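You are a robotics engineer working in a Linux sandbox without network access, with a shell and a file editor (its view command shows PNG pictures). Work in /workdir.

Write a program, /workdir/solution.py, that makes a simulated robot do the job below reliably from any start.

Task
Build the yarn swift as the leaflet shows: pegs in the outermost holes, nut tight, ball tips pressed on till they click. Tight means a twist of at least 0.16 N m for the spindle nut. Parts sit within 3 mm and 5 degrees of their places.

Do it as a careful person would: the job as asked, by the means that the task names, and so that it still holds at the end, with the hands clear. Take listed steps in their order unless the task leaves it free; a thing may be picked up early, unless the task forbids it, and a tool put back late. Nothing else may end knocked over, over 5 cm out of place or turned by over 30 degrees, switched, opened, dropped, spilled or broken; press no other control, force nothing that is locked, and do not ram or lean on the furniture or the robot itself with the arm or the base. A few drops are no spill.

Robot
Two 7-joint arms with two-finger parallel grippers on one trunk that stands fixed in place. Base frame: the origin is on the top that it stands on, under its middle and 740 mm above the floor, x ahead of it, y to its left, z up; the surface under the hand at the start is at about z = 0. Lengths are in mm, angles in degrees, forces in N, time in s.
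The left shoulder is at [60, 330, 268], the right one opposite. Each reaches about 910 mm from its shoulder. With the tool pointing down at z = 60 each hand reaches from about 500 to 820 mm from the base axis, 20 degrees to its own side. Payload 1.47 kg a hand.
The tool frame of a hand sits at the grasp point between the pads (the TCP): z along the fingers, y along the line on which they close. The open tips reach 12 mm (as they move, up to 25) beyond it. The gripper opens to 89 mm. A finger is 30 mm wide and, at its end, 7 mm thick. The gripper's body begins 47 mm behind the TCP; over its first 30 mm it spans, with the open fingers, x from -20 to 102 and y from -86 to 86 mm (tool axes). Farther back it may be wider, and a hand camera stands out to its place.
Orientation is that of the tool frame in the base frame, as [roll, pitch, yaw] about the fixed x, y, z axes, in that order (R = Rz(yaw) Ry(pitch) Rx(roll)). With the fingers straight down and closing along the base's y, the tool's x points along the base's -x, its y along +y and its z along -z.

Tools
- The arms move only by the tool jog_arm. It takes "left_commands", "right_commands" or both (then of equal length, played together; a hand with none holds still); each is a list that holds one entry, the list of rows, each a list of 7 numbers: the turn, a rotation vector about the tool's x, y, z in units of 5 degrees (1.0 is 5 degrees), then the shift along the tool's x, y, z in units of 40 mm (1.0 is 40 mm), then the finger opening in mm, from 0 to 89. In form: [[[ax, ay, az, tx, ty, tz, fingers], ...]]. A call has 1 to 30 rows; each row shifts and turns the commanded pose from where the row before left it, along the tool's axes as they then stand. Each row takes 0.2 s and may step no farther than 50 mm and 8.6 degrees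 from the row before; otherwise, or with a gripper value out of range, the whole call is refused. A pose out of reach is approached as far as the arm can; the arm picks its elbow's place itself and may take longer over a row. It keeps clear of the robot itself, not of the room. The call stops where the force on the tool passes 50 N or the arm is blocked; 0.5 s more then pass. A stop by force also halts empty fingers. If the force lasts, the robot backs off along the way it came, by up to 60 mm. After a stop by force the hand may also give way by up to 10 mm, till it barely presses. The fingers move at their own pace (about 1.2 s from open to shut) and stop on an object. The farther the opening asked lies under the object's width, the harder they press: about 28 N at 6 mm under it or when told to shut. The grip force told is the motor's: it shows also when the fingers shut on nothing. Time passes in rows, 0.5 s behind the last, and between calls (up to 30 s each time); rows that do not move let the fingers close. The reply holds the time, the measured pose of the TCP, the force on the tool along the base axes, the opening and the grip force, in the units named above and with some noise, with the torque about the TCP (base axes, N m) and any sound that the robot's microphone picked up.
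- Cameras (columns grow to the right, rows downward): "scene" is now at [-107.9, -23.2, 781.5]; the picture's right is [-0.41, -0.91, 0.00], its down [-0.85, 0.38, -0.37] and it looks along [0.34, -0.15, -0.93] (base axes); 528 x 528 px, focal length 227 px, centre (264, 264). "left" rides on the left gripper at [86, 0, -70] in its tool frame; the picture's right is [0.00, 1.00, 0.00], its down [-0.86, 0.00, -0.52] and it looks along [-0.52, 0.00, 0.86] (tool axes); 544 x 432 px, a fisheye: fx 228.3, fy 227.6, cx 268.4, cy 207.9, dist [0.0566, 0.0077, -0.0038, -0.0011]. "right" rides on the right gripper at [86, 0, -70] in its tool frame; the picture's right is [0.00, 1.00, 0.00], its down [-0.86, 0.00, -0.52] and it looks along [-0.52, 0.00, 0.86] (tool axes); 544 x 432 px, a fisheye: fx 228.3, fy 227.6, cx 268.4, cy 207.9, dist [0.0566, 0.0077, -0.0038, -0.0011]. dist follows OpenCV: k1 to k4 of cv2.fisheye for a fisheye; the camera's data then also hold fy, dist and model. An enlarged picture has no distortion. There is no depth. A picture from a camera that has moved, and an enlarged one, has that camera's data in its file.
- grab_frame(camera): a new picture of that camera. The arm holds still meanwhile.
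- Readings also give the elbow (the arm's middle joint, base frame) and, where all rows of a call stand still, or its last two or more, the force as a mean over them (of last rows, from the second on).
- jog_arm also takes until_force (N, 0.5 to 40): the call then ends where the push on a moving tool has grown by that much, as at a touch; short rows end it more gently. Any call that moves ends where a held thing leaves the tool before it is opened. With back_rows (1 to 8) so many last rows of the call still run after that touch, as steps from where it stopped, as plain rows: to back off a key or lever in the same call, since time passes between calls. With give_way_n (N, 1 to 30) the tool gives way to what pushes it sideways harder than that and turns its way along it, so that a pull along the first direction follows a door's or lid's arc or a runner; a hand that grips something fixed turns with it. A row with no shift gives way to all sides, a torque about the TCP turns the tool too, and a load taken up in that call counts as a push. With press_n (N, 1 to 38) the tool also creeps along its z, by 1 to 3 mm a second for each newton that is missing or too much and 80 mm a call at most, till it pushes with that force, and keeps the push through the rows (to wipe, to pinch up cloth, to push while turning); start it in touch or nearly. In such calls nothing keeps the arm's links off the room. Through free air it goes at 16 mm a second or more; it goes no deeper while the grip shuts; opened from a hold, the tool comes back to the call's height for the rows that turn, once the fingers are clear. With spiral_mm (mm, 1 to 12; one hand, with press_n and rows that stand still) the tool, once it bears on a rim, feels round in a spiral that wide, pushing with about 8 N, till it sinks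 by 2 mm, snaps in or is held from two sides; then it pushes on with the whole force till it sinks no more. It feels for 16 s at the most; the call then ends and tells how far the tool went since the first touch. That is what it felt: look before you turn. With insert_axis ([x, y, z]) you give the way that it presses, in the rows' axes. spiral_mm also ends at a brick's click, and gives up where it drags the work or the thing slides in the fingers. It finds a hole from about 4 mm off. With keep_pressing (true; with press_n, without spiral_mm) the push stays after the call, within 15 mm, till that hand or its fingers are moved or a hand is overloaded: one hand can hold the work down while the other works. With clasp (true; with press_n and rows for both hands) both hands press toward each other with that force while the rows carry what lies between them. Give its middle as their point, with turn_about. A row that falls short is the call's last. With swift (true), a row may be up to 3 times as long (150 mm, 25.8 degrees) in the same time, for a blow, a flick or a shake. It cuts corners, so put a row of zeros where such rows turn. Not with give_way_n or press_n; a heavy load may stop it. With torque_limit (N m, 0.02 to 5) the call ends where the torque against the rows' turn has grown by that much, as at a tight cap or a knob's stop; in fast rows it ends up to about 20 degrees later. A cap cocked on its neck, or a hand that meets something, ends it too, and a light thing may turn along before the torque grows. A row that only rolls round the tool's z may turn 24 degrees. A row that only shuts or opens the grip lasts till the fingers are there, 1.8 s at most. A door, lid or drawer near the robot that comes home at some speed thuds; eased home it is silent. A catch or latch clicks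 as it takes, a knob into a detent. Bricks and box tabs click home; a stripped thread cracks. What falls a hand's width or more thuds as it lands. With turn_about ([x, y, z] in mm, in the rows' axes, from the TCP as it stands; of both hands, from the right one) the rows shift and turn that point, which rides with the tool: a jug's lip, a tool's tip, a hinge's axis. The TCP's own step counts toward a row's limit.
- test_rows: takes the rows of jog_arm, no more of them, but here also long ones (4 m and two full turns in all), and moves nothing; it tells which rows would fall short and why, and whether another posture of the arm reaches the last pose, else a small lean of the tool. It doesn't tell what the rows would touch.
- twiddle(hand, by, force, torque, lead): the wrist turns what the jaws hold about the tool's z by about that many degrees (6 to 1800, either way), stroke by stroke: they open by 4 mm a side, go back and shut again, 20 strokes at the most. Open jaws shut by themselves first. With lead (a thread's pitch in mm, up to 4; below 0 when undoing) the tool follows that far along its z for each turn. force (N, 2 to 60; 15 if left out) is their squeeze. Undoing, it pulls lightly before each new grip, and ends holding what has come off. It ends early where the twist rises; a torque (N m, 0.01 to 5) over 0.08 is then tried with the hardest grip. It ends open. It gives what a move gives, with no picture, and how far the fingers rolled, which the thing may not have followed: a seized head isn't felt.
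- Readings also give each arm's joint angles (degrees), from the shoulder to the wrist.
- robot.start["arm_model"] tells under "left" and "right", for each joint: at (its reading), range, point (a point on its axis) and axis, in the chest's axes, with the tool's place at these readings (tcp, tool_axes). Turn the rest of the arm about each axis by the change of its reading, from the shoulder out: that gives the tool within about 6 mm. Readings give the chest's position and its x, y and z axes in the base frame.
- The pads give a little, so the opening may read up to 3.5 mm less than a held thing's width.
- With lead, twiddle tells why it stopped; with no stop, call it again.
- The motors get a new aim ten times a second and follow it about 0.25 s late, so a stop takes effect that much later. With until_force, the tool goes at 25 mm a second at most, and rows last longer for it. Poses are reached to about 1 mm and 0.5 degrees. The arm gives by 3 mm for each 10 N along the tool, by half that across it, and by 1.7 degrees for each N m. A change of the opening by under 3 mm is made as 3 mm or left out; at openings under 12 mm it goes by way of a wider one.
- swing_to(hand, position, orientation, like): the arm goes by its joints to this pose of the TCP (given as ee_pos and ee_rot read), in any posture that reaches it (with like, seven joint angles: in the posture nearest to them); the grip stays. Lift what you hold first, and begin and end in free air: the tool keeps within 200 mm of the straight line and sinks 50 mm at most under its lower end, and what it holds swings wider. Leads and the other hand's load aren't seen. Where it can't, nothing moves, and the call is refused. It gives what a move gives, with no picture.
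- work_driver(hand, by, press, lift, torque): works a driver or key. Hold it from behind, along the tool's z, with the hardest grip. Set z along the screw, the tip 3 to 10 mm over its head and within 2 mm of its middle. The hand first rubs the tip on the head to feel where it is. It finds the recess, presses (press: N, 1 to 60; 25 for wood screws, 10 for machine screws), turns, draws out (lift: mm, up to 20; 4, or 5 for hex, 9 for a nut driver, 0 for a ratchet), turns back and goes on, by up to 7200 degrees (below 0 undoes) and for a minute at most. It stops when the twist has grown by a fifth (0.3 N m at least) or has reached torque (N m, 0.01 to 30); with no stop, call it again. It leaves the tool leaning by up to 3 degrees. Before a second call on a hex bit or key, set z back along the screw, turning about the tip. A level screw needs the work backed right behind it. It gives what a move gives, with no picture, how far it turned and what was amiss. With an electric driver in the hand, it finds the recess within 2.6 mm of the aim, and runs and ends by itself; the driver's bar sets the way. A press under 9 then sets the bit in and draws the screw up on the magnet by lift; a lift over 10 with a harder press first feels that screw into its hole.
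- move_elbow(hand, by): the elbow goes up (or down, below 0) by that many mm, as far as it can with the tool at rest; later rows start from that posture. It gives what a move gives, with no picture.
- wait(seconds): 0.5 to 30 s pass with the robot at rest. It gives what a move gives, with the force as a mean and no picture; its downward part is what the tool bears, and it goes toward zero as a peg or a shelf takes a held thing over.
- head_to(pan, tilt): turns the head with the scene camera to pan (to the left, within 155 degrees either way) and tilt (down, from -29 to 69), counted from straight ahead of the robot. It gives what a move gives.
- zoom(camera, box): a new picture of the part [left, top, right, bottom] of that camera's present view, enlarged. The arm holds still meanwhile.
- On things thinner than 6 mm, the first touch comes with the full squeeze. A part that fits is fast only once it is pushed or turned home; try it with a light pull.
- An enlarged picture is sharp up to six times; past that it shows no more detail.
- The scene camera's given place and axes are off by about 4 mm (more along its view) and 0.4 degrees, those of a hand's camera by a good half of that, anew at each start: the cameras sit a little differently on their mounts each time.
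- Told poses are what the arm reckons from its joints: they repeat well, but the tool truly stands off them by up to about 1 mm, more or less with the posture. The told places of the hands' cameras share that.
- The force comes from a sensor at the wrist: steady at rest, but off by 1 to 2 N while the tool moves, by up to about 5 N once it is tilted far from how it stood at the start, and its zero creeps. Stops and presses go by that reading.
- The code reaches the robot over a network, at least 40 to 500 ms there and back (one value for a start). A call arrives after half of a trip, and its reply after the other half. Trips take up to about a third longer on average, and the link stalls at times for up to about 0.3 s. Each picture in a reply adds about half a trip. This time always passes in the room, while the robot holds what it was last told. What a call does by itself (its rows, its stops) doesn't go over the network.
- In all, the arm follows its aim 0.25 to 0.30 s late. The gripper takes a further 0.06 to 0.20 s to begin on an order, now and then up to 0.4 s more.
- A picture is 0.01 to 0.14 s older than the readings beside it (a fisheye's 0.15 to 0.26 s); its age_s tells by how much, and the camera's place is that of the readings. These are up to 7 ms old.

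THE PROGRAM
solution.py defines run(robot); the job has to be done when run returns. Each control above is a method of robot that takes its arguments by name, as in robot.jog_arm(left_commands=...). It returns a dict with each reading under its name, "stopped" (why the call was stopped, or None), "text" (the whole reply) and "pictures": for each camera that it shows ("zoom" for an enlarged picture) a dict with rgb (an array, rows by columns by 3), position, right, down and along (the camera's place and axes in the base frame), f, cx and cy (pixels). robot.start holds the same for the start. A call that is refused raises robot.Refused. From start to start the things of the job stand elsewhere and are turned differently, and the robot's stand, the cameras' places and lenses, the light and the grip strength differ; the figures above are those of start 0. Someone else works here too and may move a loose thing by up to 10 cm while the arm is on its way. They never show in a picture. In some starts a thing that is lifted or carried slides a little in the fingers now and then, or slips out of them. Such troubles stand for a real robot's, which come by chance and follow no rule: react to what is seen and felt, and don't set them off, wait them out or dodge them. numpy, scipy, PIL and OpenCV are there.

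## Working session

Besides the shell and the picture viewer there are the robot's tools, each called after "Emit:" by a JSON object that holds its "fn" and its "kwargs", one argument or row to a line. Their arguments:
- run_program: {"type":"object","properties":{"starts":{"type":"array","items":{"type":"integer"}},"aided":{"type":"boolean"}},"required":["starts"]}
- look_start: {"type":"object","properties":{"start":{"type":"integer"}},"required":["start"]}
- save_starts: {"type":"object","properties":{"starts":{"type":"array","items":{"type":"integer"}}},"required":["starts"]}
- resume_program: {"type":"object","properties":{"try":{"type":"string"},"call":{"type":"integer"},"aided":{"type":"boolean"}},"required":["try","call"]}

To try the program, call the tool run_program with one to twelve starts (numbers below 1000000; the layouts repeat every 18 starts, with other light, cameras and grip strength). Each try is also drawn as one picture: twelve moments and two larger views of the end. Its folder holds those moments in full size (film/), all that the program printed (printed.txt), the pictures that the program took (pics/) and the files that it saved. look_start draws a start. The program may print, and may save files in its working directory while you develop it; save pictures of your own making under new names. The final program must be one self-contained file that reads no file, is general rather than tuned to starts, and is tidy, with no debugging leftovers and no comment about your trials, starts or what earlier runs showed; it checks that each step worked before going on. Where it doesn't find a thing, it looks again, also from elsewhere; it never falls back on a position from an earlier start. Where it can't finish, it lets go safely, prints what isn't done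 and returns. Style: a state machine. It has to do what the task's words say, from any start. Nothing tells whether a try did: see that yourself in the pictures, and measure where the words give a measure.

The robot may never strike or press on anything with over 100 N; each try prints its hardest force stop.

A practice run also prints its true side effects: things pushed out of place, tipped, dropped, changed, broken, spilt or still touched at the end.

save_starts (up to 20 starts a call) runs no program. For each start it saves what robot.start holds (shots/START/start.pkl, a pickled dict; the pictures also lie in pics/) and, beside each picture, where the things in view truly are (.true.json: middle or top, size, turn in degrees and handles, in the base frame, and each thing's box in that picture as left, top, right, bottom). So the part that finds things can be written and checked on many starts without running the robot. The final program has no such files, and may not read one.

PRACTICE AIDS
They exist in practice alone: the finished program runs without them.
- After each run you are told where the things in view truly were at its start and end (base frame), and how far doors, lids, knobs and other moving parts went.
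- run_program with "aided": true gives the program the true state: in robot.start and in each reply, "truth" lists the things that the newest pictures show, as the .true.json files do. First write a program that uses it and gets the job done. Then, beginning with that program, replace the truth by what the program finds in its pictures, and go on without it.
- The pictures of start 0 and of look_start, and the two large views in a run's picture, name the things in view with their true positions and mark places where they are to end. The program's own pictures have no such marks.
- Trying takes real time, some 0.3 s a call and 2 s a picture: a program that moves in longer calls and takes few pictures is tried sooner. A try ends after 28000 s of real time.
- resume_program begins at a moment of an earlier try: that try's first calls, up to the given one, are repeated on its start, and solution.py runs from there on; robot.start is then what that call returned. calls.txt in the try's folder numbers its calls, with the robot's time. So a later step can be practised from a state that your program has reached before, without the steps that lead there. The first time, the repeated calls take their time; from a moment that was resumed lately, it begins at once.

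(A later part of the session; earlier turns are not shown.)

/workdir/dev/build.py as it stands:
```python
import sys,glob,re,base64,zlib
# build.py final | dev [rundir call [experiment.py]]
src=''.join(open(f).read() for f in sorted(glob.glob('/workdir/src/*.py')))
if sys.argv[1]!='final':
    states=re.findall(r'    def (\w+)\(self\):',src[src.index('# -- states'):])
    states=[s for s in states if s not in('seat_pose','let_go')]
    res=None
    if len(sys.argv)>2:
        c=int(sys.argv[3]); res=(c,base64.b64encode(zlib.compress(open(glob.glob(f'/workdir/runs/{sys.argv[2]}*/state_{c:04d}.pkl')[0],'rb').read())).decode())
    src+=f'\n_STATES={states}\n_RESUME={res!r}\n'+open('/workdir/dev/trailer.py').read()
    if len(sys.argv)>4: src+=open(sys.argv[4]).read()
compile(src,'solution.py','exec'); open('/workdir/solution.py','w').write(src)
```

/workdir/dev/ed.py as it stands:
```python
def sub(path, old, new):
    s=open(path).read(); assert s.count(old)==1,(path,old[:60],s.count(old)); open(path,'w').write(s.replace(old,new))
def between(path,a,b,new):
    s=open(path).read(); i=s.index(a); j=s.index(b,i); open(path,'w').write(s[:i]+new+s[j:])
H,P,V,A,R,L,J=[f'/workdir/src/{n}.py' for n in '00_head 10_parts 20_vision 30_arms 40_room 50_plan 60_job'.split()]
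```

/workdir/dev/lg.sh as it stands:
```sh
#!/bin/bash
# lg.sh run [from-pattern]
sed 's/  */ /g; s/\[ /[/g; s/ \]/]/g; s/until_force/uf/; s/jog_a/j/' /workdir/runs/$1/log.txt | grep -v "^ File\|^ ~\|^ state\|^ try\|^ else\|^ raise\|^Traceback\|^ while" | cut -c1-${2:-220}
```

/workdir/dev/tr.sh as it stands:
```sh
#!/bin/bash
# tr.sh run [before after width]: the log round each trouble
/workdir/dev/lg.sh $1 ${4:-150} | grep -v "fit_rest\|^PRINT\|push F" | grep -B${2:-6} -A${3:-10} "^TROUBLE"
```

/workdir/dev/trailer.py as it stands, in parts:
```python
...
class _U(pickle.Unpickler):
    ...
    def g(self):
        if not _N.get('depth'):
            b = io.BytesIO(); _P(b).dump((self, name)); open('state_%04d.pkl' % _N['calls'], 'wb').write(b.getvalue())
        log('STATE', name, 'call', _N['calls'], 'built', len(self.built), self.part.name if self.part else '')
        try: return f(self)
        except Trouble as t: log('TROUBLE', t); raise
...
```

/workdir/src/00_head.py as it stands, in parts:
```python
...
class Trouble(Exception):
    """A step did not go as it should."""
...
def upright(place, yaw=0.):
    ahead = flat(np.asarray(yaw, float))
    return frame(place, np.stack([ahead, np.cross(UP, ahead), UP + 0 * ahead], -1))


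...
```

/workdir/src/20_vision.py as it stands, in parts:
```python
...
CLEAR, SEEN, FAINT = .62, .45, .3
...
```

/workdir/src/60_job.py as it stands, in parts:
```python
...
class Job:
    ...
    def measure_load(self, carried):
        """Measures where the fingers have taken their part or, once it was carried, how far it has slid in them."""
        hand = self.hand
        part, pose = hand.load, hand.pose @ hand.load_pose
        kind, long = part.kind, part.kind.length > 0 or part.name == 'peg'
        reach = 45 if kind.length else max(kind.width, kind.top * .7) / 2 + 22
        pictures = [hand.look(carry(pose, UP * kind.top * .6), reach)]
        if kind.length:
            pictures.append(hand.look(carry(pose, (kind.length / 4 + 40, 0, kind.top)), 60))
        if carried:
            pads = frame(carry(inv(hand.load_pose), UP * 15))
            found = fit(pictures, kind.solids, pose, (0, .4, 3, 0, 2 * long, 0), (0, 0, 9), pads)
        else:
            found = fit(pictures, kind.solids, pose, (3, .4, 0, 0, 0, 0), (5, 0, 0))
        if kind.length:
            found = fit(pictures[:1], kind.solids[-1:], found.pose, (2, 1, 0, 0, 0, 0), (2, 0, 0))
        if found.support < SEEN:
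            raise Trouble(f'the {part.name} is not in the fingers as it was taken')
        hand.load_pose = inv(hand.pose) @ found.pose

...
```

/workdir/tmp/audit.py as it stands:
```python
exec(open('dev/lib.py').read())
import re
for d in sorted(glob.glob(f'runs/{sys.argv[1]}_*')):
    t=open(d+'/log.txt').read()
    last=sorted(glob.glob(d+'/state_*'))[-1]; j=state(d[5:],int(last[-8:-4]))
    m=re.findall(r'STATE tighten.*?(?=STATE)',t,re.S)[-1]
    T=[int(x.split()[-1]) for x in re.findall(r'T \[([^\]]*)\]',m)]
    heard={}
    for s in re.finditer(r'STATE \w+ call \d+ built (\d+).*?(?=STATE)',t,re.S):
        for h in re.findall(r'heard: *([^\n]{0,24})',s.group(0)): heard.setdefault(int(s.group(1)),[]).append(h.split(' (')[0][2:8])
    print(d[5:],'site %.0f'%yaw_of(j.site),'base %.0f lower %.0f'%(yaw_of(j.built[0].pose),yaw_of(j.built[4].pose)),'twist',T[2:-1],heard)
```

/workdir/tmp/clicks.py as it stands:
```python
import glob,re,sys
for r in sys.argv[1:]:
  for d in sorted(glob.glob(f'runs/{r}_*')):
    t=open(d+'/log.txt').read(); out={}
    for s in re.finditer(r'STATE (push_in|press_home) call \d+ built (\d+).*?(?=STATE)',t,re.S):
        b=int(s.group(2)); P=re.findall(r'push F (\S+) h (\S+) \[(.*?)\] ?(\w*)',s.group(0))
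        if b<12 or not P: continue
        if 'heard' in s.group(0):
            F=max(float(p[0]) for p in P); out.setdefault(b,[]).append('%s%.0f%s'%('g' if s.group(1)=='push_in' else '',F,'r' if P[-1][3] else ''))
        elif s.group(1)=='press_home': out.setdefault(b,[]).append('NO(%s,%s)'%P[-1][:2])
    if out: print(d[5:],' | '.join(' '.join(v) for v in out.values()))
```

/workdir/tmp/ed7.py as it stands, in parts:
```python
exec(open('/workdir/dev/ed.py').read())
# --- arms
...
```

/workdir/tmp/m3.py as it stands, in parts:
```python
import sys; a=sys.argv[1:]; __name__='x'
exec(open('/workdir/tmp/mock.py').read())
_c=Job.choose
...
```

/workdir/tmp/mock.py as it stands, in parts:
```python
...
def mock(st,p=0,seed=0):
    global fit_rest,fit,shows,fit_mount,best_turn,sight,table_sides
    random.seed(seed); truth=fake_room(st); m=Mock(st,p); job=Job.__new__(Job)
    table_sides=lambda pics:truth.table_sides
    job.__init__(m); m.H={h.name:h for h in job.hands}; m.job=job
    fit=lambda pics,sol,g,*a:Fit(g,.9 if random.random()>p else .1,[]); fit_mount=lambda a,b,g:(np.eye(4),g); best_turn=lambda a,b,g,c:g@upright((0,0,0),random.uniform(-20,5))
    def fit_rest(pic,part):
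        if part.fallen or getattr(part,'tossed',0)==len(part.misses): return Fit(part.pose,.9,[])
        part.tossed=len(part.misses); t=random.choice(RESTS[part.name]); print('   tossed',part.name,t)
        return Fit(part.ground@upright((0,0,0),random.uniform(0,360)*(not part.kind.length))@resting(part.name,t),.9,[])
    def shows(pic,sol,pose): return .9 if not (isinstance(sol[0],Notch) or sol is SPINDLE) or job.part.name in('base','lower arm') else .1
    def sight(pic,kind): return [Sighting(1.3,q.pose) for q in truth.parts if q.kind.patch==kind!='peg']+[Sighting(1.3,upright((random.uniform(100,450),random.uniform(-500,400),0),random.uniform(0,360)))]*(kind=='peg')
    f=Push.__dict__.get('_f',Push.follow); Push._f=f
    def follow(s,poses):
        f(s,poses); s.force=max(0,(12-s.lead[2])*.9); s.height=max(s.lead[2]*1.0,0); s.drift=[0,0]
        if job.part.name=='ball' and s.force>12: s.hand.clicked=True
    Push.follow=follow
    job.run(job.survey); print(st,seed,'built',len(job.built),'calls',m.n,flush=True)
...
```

```bash
cd /workdir && cat > tmp/t.py <<'E'
exec(open('/workdir/dev/ed.py').read())
M='/workdir/tmp/mock.py'
sub(M,"global fit_rest,fit,shows,fit_mount,best_turn,sight,table_sides","global fit_rest,fit,shows,fit_mount,turn_of,best_fit,sight,table_sides")
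sub(M,"best_turn=lambda a,b,g,c:g@upright((0,0,0),random.uniform(-20,5))","turn_of=lambda a,b:random.uniform(-12,8)*(not job.squarings); best_fit=lambda f:next(iter(f))")
sub(J,'''        if found.support < SEEN:
            raise Trouble(f'the {part.name} is not in the fingers''','''        if found.support < (SEEN if carried else FAINT):
            raise Trouble(f'the {part.name} is not in the fingers''')
E
python3 tmp/t.py; (timeout 500 python3 tmp/mock.py 0.02 1 5 2>&1 | grep -v "out of reach" | tail -20) & (timeout 500 python3 tmp/mock.py 0.03 2 8 2>&1 | grep -v "out of reach" | tail -20); wait; python3 dev/build.py dev; df -h . | tail -1; du -sh runs
```

```text
the peg is not in the fingers as it was taken
the hole is not where it was
the hole is not where it was
The yarn swift is built.
2 2 built 16 calls 635
the spacer has left the fingers
The yarn swift is built.
8 8 built 16 calls 623
the washer is not in its place
the lower arm is not in the fingers as it was taken
the washer is not in the fingers as it was taken
The yarn swift is built.
1 1 built 16 calls 681
the hole is not where it was
the ball is not in the fingers as it was taken
The yarn swift is built.
5 5 built 16 calls 662
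/dev/vda        252G  4.3G   77G   6% /
2.7G	runs
```

Emit:
{"fn": "run_program", "kwargs": {
  "starts": [100,101,102,103,104,105,106,107,108,109,110,111]
}}

```text
start 100: the program ran to its end; ended at 1252 s after 735 calls; force stops 0; side effects: none; picture: runs/048_start100/film.png
truly, at the start (base frame, mm): 
truly, at the end (base frame, mm): swift base middle [316.0, 203.0, 58.0], turned -137.0 degrees; cross foot middle [315.0, 204.0, 11.0], turned -47.0 degrees; spacer column middle [315.0, 204.0, 42.0], turned -63.0 degrees; bearing ring middle [316.0, 203.0, 92.0], turned -172.0 degrees; swift arm middle [316.0, 203.0, 79.0], turned 42.0 degrees; swift arm middle [316.0, 203.0, 79.0], turned -48.0 degrees; yarn peg middle [182.0, 351.0, 130.0], turned 11.0 degrees; yarn peg middle [450.0, 56.0, 130.0], turned -64.0 degrees; yarn peg middle [168.0, 69.0, 130.0], turned -93.0 degrees; yarn peg middle [464.0, 338.0, 130.0], turned -32.0 degrees; spindle nut middle [316.0, 203.0, 105.0], turned 57.0 degrees; ball tip middle [464.0, 338.0, 189.0], turned 108.0 degrees; ball tip middle [183.0, 352.0, 189.0], turned 56.0 degrees; ball tip middle [168.0, 69.0, 190.0], turned 3.0 degrees; ball tip middle [449.0, 57.0, 189.0], turned 39.0 degrees
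The yarn swift is built.

start 101: the program ran to its end; ended at 1190 s after 745 calls; force stops 0; side effects: none; picture: runs/048_start101/film.png
truly, at the start (base frame, mm): 
truly, at the end (base frame, mm): swift base middle [280.0, 383.0, 58.0], turned -30.0 degrees; cross foot middle [280.0, 383.0, 11.0], turned -120.0 degrees; spacer column middle [280.0, 383.0, 42.0], turned 16.0 degrees; bearing ring middle [281.0, 383.0, 92.0], turned -37.0 degrees; swift arm middle [281.0, 383.0, 79.0], turned -32.0 degrees; swift arm middle [281.0, 383.0, 79.0], turned 58.0 degrees; yarn peg middle [175.0, 213.0, 130.0], turned -93.0 degrees; yarn peg middle [451.0, 278.0, 130.0], turned -61.0 degrees; yarn peg middle [111.0, 487.0, 130.0], turned 14.0 degrees; yarn peg middle [387.0, 552.0, 130.0], turned -35.0 degrees; spindle nut middle [280.0, 383.0, 105.0], turned 119.0 degrees; ball tip middle [176.0, 213.0, 190.0], turned 72.0 degrees; ball tip middle [111.0, 488.0, 190.0], turned 145.0 degrees; ball tip middle [451.0, 278.0, 189.0], turned 76.0 degrees; ball tip middle [387.0, 552.0, 189.0], turned 85.0 degrees
The yarn swift is built.

start 102: the program ran to its end; ended at 1468 s after 763 calls; force stops 0; side effects: none; picture: runs/048_start102/film.png
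truly, at the start (base frame, mm): 
truly, at the end (base frame, mm): swift base middle [263.0, -121.0, 58.0], turned -159.0 degrees; cross foot middle [263.0, -121.0, 11.0], turned 111.0 degrees; spacer column middle [263.0, -121.0, 42.0], turned 8.0 degrees; bearing ring middle [263.0, -120.0, 92.0], turned 56.0 degrees; bearing ring middle [263.0, -121.0, 66.0], turned 41.0 degrees; swift arm middle [263.0, -121.0, 79.0], turned 21.0 degrees; swift arm middle [263.0, -121.0, 79.0], turned 111.0 degrees; yarn peg middle [335.0, -307.0, 130.0], turned -10.0 degrees; yarn peg middle [192.0, 66.0, 130.0], turned 49.0 degrees; yarn peg middle [76.0, -192.0, 130.0], turned 50.0 degrees; yarn peg middle [449.0, -49.0, 130.0], turned -10.0 degrees; spindle nut middle [263.0, -121.0, 105.0], turned 166.0 degrees; ball tip middle [448.0, -49.0, 190.0], turned 140.0 degrees; ball tip middle [76.0, -192.0, 190.0], turned 166.0 degrees; ball tip middle [192.0, 66.0, 189.0], turned 68.0 degrees; ball tip middle [335.0, -307.0, 190.0], turned 20.0 degrees
the right arm was stopped: stopped (right hand): the held thing left the tool; the commanded pose is now the measured one
The yarn swift is built.

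start 103: the program ran to its end; ended at 1675 s after 940 calls; force stops 0; side effects: none; picture: runs/048_start103/film.png
truly, at the start (base frame, mm): 
truly, at the end (base frame, mm): swift base middle [269.0, 243.0, 58.0], turned -68.0 degrees; cross foot middle [268.0, 243.0, 11.0], turned 22.0 degrees; spacer column middle [268.0, 243.0, 42.0], turned -63.0 degrees; bearing ring middle [269.0, 243.0, 92.0], turned 132.0 degrees; bearing ring middle [268.0, 243.0, 66.0], turned -7.0 degrees; swift arm middle [269.0, 243.0, 79.0], turned -66.0 degrees; swift arm middle [269.0, 243.0, 79.0], turned 23.0 degrees; yarn peg middle [453.0, 320.0, 130.0], turned -8.0 degrees; yarn peg middle [85.0, 165.0, 130.0], turned -97.0 degrees; yarn peg middle [187.0, 425.0, 130.0], turned 22.0 degrees; yarn peg middle [350.0, 60.0, 130.0], turned -66.0 degrees; spindle nut middle [269.0, 243.0, 105.0], turned 44.0 degrees; ball tip middle [85.0, 165.0, 189.0], turned 4.0 degrees; ball tip middle [452.0, 319.0, 189.0], turned 91.0 degrees; ball tip middle [350.0, 60.0, 189.0], turned 12.0 degrees; ball tip middle [188.0, 425.0, 190.0], turned 135.0 degrees
the left hand was stopped: stopped in row 10 (left hand): the held thing left the tool; the commanded pose is now the measured one
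The yarn swift is built.

start 104: the program ran to its end; ended at 1377 s after 772 calls; force stops 0; side effects: none; picture: runs/048_start104/film.png
truly, at the start (base frame, mm): 
truly, at the end (base frame, mm): swift base middle [278.0, 271.0, 58.0], turned -63.0 degrees; cross foot middle [278.0, 271.0, 11.0], turned -153.0 degrees; spacer column middle [278.0, 271.0, 42.0], turned -49.0 degrees; bearing ring middle [279.0, 271.0, 92.0], turned -40.0 degrees; bearing ring middle [278.0, 271.0, 66.0], turned -49.0 degrees; swift arm middle [279.0, 270.0, 79.0], turned -61.0 degrees; swift arm middle [279.0, 270.0, 79.0], turned 27.0 degrees; yarn peg middle [101.0, 180.0, 130.0], turned -94.0 degrees; yarn peg middle [456.0, 361.0, 130.0], turned -18.0 degrees; yarn peg middle [183.0, 446.0, 130.0], turned 13.0 degrees; yarn peg middle [375.0, 96.0, 130.0], turned -77.0 degrees; spindle nut middle [278.0, 271.0, 105.0], turned 81.0 degrees; ball tip middle [101.0, 180.0, 189.0], turned 20.0 degrees; ball tip middle [374.0, 96.0, 189.0], turned 71.0 degrees; ball tip middle [183.0, 446.0, 190.0], turned 110.0 degrees; ball tip middle [456.0, 361.0, 189.0], turned 22.0 degrees
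the fingers did not close on the washer
The yarn swift is built.

start 105: the program ran to its end; ended at 1129 s after 723 calls; force stops 0; side effects: none; picture: runs/048_start105/film.png
truly, at the start (base frame, mm): 
truly, at the end (base frame, mm): swift base middle [280.0, -389.0, 58.0], turned -64.0 degrees; cross foot middle [280.0, -389.0, 11.0], turned 26.0 degrees; bearing ring middle [280.0, -388.0, 92.0], turned 17.0 degrees; swift arm middle [280.0, -389.0, 79.0], turned -64.0 degrees; swift arm middle [280.0, -389.0, 79.0], turned 26.0 degrees; yarn peg middle [101.0, -477.0, 130.0], turned -91.0 degrees; yarn peg middle [460.0, -301.0, 130.0], turned -19.0 degrees; yarn peg middle [193.0, -209.0, 130.0], turned 10.0 degrees; yarn peg middle [368.0, -568.0, 130.0], turned -79.0 degrees; spindle nut middle [280.0, -389.0, 105.0], turned 92.0 degrees; ball tip middle [101.0, -477.0, 189.0], turned 35.0 degrees; ball tip middle [459.0, -301.0, 189.0], turned 76.0 degrees; ball tip middle [368.0, -568.0, 189.0], turned 35.0 degrees; ball tip middle [193.0, -209.0, 189.0], turned 48.0 degrees
the ball is not where it was seen
The yarn swift is built.

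start 106: the program ran to its end; ended at 1217 s after 749 calls; force stops 0; side effects: none; picture: runs/048_start106/film.png
truly, at the start (base frame, mm): 
truly, at the end (base frame, mm): swift base middle [278.0, -221.0, 58.0], turned -107.0 degrees; cross foot middle [278.0, -221.0, 11.0], turned -17.0 degrees; spacer column middle [278.0, -221.0, 42.0], turned -38.0 degrees; bearing ring middle [279.0, -222.0, 92.0], turned 56.0 degrees; bearing ring middle [278.0, -221.0, 66.0], turned 22.0 degrees; swift arm middle [279.0, -221.0, 79.0], turned 71.0 degrees; swift arm middle [279.0, -220.0, 79.0], turned -19.0 degrees; yarn peg middle [90.0, -157.0, 130.0], turned 58.0 degrees; yarn peg middle [468.0, -284.0, 130.0], turned -34.0 degrees; yarn peg middle [213.0, -409.0, 130.0], turned -78.0 degrees; yarn peg middle [344.0, -32.0, 130.0], turned -3.0 degrees; spindle nut middle [278.0, -221.0, 105.0], turned 173.0 degrees; ball tip middle [467.0, -284.0, 189.0], turned 78.0 degrees; ball tip middle [90.0, -157.0, 189.0], turned 148.0 degrees; ball tip middle [213.0, -409.0, 189.0], turned 49.0 degrees; ball tip middle [344.0, -32.0, 189.0], turned 79.0 degrees
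the fingers did not close on the ball
The yarn swift is built.

start 107: the program ran to its end; ended at 1239 s after 765 calls; force stops 0; side effects: none; picture: runs/048_start107/film.png
truly, at the start (base frame, mm): 
truly, at the end (base frame, mm): swift base middle [313.0, 203.0, 58.0], turned -49.0 degrees; cross foot middle [312.0, 203.0, 11.0], turned 41.0 degrees; spacer column middle [313.0, 202.0, 42.0], turned -75.0 degrees; bearing ring middle [313.0, 203.0, 92.0], turned -119.0 degrees; bearing ring middle [313.0, 203.0, 66.0], turned -54.0 degrees; swift arm middle [313.0, 203.0, 79.0], turned -51.0 degrees; swift arm middle [313.0, 202.0, 79.0], turned 39.0 degrees; yarn peg middle [440.0, 49.0, 130.0], turned -36.0 degrees; yarn peg middle [187.0, 357.0, 130.0], turned 39.0 degrees; yarn peg middle [468.0, 329.0, 130.0], turned -7.0 degrees; yarn peg middle [159.0, 75.0, 130.0], turned -82.0 degrees; spindle nut middle [313.0, 203.0, 105.0], turned 60.0 degrees; ball tip middle [468.0, 329.0, 189.0], turned 105.0 degrees; ball tip middle [159.0, 75.0, 190.0], turned 38.0 degrees; ball tip middle [439.0, 49.0, 190.0], turned 71.0 degrees; ball tip middle [187.0, 357.0, 190.0], turned 77.0 degrees
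the fingers did not close on the spacer
The yarn swift is built.

start 108: the program ran to its end; ended at 1158 s after 706 calls; force stops 0; side effects: none; picture: runs/048_start108/film.png
truly, at the start (base frame, mm): 
truly, at the end (base frame, mm): swift base middle [298.0, -225.0, 58.0], turned -24.0 degrees; cross foot middle [297.0, -225.0, 11.0], turned 65.0 degrees; spacer column middle [297.0, -225.0, 42.0], turned -61.0 degrees; bearing ring middle [298.0, -225.0, 92.0], turned -3.0 degrees; swift arm middle [298.0, -225.0, 79.0], turned -27.0 degrees; swift arm middle [298.0, -225.0, 79.0], turned 63.0 degrees; yarn peg middle [209.0, -403.0, 130.0], turned -29.0 degrees; yarn peg middle [388.0, -47.0, 130.0], turned 16.0 degrees; yarn peg middle [119.0, -136.0, 130.0], turned 35.0 degrees; yarn peg middle [477.0, -314.0, 130.0], turned -43.0 degrees; spindle nut middle [298.0, -225.0, 105.0], turned 127.0 degrees; ball tip middle [388.0, -47.0, 189.0], turned 168.0 degrees; ball tip middle [477.0, -314.0, 189.0], turned 95.0 degrees; ball tip middle [209.0, -403.0, 189.0], turned 59.0 degrees; ball tip middle [120.0, -136.0, 189.0], turned 114.0 degrees
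The yarn swift is built.

start 109: the program ran to its end; ended at 1203 s after 752 calls; force stops 0; side effects: none; picture: runs/048_start109/film.png
truly, at the start (base frame, mm): 
truly, at the end (base frame, mm): swift base middle [271.0, 376.0, 58.0], turned -32.0 degrees; cross foot middle [271.0, 376.0, 11.0], turned -122.0 degrees; spacer column middle [271.0, 376.0, 42.0], turned 15.0 degrees; bearing ring middle [272.0, 376.0, 92.0], turned -121.0 degrees; bearing ring middle [271.0, 376.0, 66.0], turned 21.0 degrees; swift arm middle [272.0, 376.0, 79.0], turned -30.0 degrees; swift arm middle [272.0, 376.0, 79.0], turned 60.0 degrees; yarn peg middle [170.0, 204.0, 130.0], turned -61.0 degrees; yarn peg middle [100.0, 477.0, 130.0], turned 59.0 degrees; yarn peg middle [444.0, 275.0, 130.0], turned -31.0 degrees; yarn peg middle [373.0, 548.0, 130.0], turned -1.0 degrees; spindle nut middle [271.0, 376.0, 105.0], turned -172.0 degrees; ball tip middle [170.0, 204.0, 189.0], turned 43.0 degrees; ball tip middle [373.0, 548.0, 190.0], turned 136.0 degrees; ball tip middle [100.0, 477.0, 190.0], turned 122.0 degrees; ball tip middle [444.0, 275.0, 189.0], turned 54.0 degrees
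the left arm was stopped: stopped (left hand): the held thing left the tool; the commanded pose is now the measured one
The yarn swift is built.

start 110: the program ran to its end; ended at 1227 s after 716 calls; force stops 0; side effects: none; picture: runs/048_start110/film.png
truly, at the start (base frame, mm): 
truly, at the end (base frame, mm): swift base middle [306.0, -272.0, 58.0], turned -37.0 degrees; cross foot middle [305.0, -273.0, 11.0], turned -127.0 degrees; spacer column middle [306.0, -272.0, 42.0], turned -12.0 degrees; bearing ring middle [306.0, -273.0, 66.0], turned 14.0 degrees; bearing ring middle [306.0, -272.0, 92.0], turned -23.0 degrees; swift arm middle [306.0, -272.0, 79.0], turned -37.0 degrees; swift arm middle [307.0, -273.0, 79.0], turned 53.0 degrees; yarn peg middle [186.0, -432.0, 130.0], turned -38.0 degrees; yarn peg middle [427.0, -114.0, 130.0], turned 8.0 degrees; yarn peg middle [147.0, -153.0, 130.0], turned 38.0 degrees; yarn peg middle [466.0, -392.0, 130.0], turned -52.0 degrees; spindle nut middle [306.0, -272.0, 105.0], turned 116.0 degrees; ball tip middle [186.0, -432.0, 189.0], turned 66.0 degrees; ball tip middle [147.0, -153.0, 189.0], turned 120.0 degrees; ball tip middle [427.0, -114.0, 189.0], turned 102.0 degrees; ball tip middle [466.0, -392.0, 189.0], turned 63.0 degrees
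The yarn swift is built.

start 111: the program ran to its end; ended at 1219 s after 758 calls; force stops 0; side effects: none; picture: runs/048_start111/film.png
truly, at the start (base frame, mm): 
truly, at the end (base frame, mm): swift base middle [299.0, 364.0, 58.0], turned -33.0 degrees; cross foot middle [299.0, 364.0, 11.0], turned 57.0 degrees; spacer column middle [299.0, 364.0, 42.0], turned -33.0 degrees; bearing ring middle [299.0, 364.0, 92.0], turned -86.0 degrees; bearing ring middle [299.0, 364.0, 66.0], turned -25.0 degrees; swift arm middle [299.0, 364.0, 79.0], turned -36.0 degrees; swift arm middle [299.0, 364.0, 79.0], turned 56.0 degrees; yarn peg middle [462.0, 248.0, 130.0], turned -6.0 degrees; yarn peg middle [137.0, 480.0, 130.0], turned 54.0 degrees; yarn peg middle [188.0, 198.0, 130.0], turned -64.0 degrees; yarn peg middle [411.0, 530.0, 130.0], turned -6.0 degrees; spindle nut middle [299.0, 364.0, 105.0], turned 45.0 degrees; ball tip middle [138.0, 479.0, 190.0], turned 125.0 degrees; ball tip middle [188.0, 198.0, 189.0], turned -11.0 degrees; ball tip middle [411.0, 530.0, 189.0], turned 125.0 degrees; ball tip middle [462.0, 248.0, 189.0], turned 61.0 degrees
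the fingers did not close on the spacer
The yarn swift is built.
```

```bash
cd /workdir && rm -rf tmp/src_048 && cp -r src tmp/src_048 && python3 tmp/audit.py 048; python3 tmp/clicks.py 048; grep -c "STATE square_cross" runs/048_*/log.txt
```

```text
048_start100 site -136 base -136 lower 42 twist [-1, 22, 30] {12: ['ap'], 13: ['ap'], 14: ['ap'], 15: ['ap']}
048_start101 site -31 base -31 lower -32 twist [-5, 14, 17, 20] {12: ['ap'], 13: ['ap'], 14: ['ap'], 15: ['ap']}
048_start102 site -159 base -159 lower 21 twist [0, 22, 24] {12: ['ap'], 13: ['ap'], 14: ['ap'], 15: ['ap']}
048_start103 site -69 base -69 lower -67 twist [-4, 17, 14, 12, 4, 10, 18, 23] {12: ['ap'], 13: ['ap'], 14: ['ap'], 15: ['ap']}
048_start104 site -64 base -64 lower -63 twist [-1, 9, 3, 14, 17, 19, 20, 24] {12: ['ap'], 13: ['ap'], 14: ['ap'], 15: ['ap']}
048_start105 site -64 base -64 lower -63 twist [0, 19, 22, 26] {12: ['ap'], 13: ['ap'], 14: ['ap'], 15: ['ap']}
048_start106 site -108 base -108 lower 72 twist [0, 16, 19, 21, 26] {12: ['ap'], 13: ['ap'], 14: ['ap'], 15: ['ap']}
048_start107 site -49 base -49 lower -51 twist [-3, 27] {12: ['ap'], 13: ['ap'], 14: ['ap'], 15: ['ap']}
048_start108 site -25 base -25 lower -26 twist [0, 20, 23, 27] {12: ['ap'], 13: ['ap'], 14: ['ap'], 15: ['ap']}
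048_start109 site -31 base -31 lower -30 twist [-2, 20, 25] {5: ['ud sto'], 12: ['ap'], 13: ['ap'], 14: ['ap'], 15: ['ap']}
048_start110 site -36 base -36 lower -37 twist [0, 25] {12: ['ap'], 13: ['ap'], 14: ['ap'], 15: ['ap']}
048_start111 site -34 base -34 lower -34 twist [1, 28] {12: ['ap'], 13: ['ap'], 14: ['ap'], 15: ['ap']}
048_start100 19 | 9 | 8 | 18
048_start101 11 | 17 | 12 | 8
048_start102 17 | 12 | 8 | 9
048_start103 18 | 11 | 10 | 7
048_start104 12 | 10 | 8 | 17
048_start105 19 | 16 | 18 | 8
048_start106 16 | 14 | 13 | 15
048_start107 17 | 18 | 11 | 8
048_start108 12 | 12 | 14 | 17
048_start109 18 | 7 | 11 | 17
048_start110 17 | 19 | 15 | 14
048_start111 12 | 12 | 12 | 19
runs/048_start100/log.txt:3
runs/048_start101/log.txt:2
runs/048_start102/log.txt:2
runs/048_start103/log.txt:4
runs/048_start104/log.txt:4
runs/048_start105/log.txt:3
runs/048_start106/log.txt:4
runs/048_start107/log.txt:2
runs/048_start108/log.txt:3
runs/048_start109/log.txt:3
runs/048_start110/log.txt:3
runs/048_start111/log.txt:4
```

```bash
cd /workdir && for s in 104 106 107 111; do echo "=== $s"; dev/tr.sh 048_start$s 12 22 | cut -c1-140 | grep -v "swing" | grep "STATE\|fit\|TROUBLE\|w 0.0" | awk '!/fit_rest/ || c++<1'; done
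```

```text
=== 104
STATE choose call 96 built 3 spacer
STATE approach call 96 built 3 washer
 fit 34 fitted sup 0.98 n 151 at [232.9 -212.8 0.] d [-0.1 1.8 0.] [0. 0. 0.]
STATE pick call 99 built 3 washer
 105 198s j l 2 [232.5 -212.5 25.5] [180. 0. -60.] F [0. -0.2 0.] T [4 3 0] w 0.0 18.9
TROUBLE the fingers did not close on the washer
STATE recover call 105 built 3 washer
STATE search call 108 built 3 
STATE measure_swift call 112 built 3 
 fit 35 best_fit sup 0.93 n 42 at [276.8 270.1 0.] d [-0.5 -0.4 0.] [0. 0. 0.]
 fit 36 best_fit sup 0.93 n 42 at [276.8 270.1 0.] d [-0.5 -0.4 0.] [0. 0. 0.]
 fit 37 best_fit sup 0.93 n 42 at [276.8 270.1 0.] d [-0.4 -0.4 0.] [0. 0. 0.]
 fit 38 turn_of sup 0.55 n 252 at [277. 269.9 0.] d [0.1 -0.2 0.] [0. 0. -0.3]
STATE choose call 117 built 3 
STATE approach call 117 built 3 washer
 fit 39 fitted sup 0.94 n 151 at [215.7 -146.7 0.] d [-0.6 2.3 0.] [0. 0. 0.]
STATE pick call 120 built 3 washer
=== 106
 fit 126 fitted sup 0.95 n 64 at [121.9 -592.2 0.] d [1.3 1.2 0.] [0. 0. 0.]
STATE pick call 558 built 13 ball
 566 956s j r 2 [121.7 -592.8 27.1] [-179.8 -0.1 -14.9] F [0.8 0.3 0.3] T [-4 12 1] w 0.0 20.8
TROUBLE the fingers did not close on the ball
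STATE recover call 566 built 13 ball
STATE search call 569 built 13 
STATE measure_swift call 571 built 13 
 fit 127 turn_of sup 0.49 n 308 at [279.5 -222.1 70.] d [0.7 -1.4 0.] [0. 0. 0.3]
STATE square_cross call 574 built 13 
STATE choose call 574 built 13 
STATE approach call 574 built 13 ball
 fit 128 fitted sup 0.95 n 64 at [187.9 -589.4 0.] d [1.3 0.8 0.] [0. 0. 0.]
STATE pick call 578 built 13 ball
=== 107
STATE choose call 68 built 2 foot
STATE approach call 68 built 2 spacer
 fit 24 fitted sup 0.98 n 181 at [355.8 -215.3 0.] d [0.5 1.1 0.] [0. 0. 0.]
STATE pick call 71 built 2 spacer
 77 138s j l 2 [356.1 -214.9 51.] [-179.9 -0.1 -14.9] F [0.2 0.6 -0.3] T [-9 2 0] w 0.0 20.7
TROUBLE the fingers did not close on the spacer
STATE recover call 77 built 2 spacer
STATE search call 80 built 2 
STATE measure_swift call 84 built 2 
 fit 25 best_fit sup 0.89 n 42 at [312.9 202.6 0.] d [0.3 0.1 0.] [0. 0. 0.]
 fit 26 best_fit sup 0.89 n 42 at [312.9 202.6 0.] d [0.3 0.1 0.] [0. 0. 0.]
 fit 27 best_fit sup 0.89 n 42 at [312.9 202.6 0.] d [0.3 0.1 0.] [0. 0. 0.]
 fit 28 turn_of sup 0.51 n 252 at [312.1 201.9 0.] d [-1. -0. 0.] [0. 0. -0.2]
STATE choose call 90 built 2 
STATE approach call 90 built 2 spacer
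 fit 55 fitted sup 0.96 n 182 at [332. -274.3 0.] d [-0. 0. 0.] [0. 0. 0.]
=== 111
STATE approach call 67 built 2 spacer
 fit 24 fitted sup 0.94 n 182 at [290.9 -207. 0.] d [-0.1 -1.4 0.] [0. 0. 0.]
STATE pick call 71 built 2 spacer
 77 136s j l 2 [291.4 -207. 51.2] [-179.8 0. -29.8] F [0. -0.1 -0.1] T [1 1 0] w 0.0 15.8
TROUBLE the fingers did not close on the spacer
STATE recover call 77 built 2 spacer
STATE search call 80 built 2 
STATE measure_swift call 84 built 2 
 fit 25 best_fit sup 0.98 n 42 at [299.6 362.4 0.] d [0.2 0.6 0.] [0. 0. 0.]
 fit 26 best_fit sup 0.98 n 42 at [299.6 362.4 0.] d [0.2 0.6 0.] [0. 0. 0.]
 fit 27 best_fit sup 0.98 n 42 at [299.6 362.4 0.] d [0.2 0.6 0.] [0. 0. 0.]
 fit 28 turn_of sup 0.50 n 252 at [300. 362.8 0.] d [0.6 -0.1 0.] [0. 0. -0.3]
STATE choose call 89 built 2 
STATE approach call 89 built 2 spacer
 fit 55 fitted sup 0.91 n 182 at [336.1 -246. 0.] d [0. 0. 0.] [0. 0. 0.]
STATE pick call 92 built 2 spacer
```

```bash
cd /workdir; ls; ls runs 2>/dev/null | tail -20; wc -l src/*; cat dev/build.py
```

```text
dev
pics
runs
shots
solution.py
src
start0
tmp
042_start97
042_start98
042_start99
043_start99
044_start99
045_start99
046_start90
047_start99
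048_start100
048_start101
048_start102
048_start103
048_start104
048_start105
048_start106
048_start107
048_start108
048_start109
048_start110
048_start111
   116 src/00_head.py
   180 src/10_parts.py
   325 src/20_vision.py
   279 src/30_arms.py
   232 src/40_room.py
   304 src/50_plan.py
   690 src/60_job.py
  2126 total
import sys,glob,re,base64,zlib
# build.py final | dev [rundir call [experiment.py]]
src=''.join(open(f).read() for f in sorted(glob.glob('/workdir/src/*.py')))
if sys.argv[1]!='final':
    states=re.findall(r'    def (\w+)\(self\):',src[src.index('# -- states'):])
    states=[s for s in states if s not in('seat_pose','let_go')]
    res=None
    if len(sys.argv)>2:
        c=int(sys.argv[3]); res=(c,base64.b64encode(zlib.compress(open(glob.glob(f'/workdir/runs/{sys.argv[2]}*/state_{c:04d}.pkl')[0],'rb').read())).decode())
    src+=f'\n_STATES={states}\n_RESUME={res!r}\n'+open('/workdir/dev/trailer.py').read()
    if len(sys.argv)>4: src+=open(sys.argv[4]).read()
compile(src,'solution.py','exec'); open('/workdir/solution.py','w').write(src)
```

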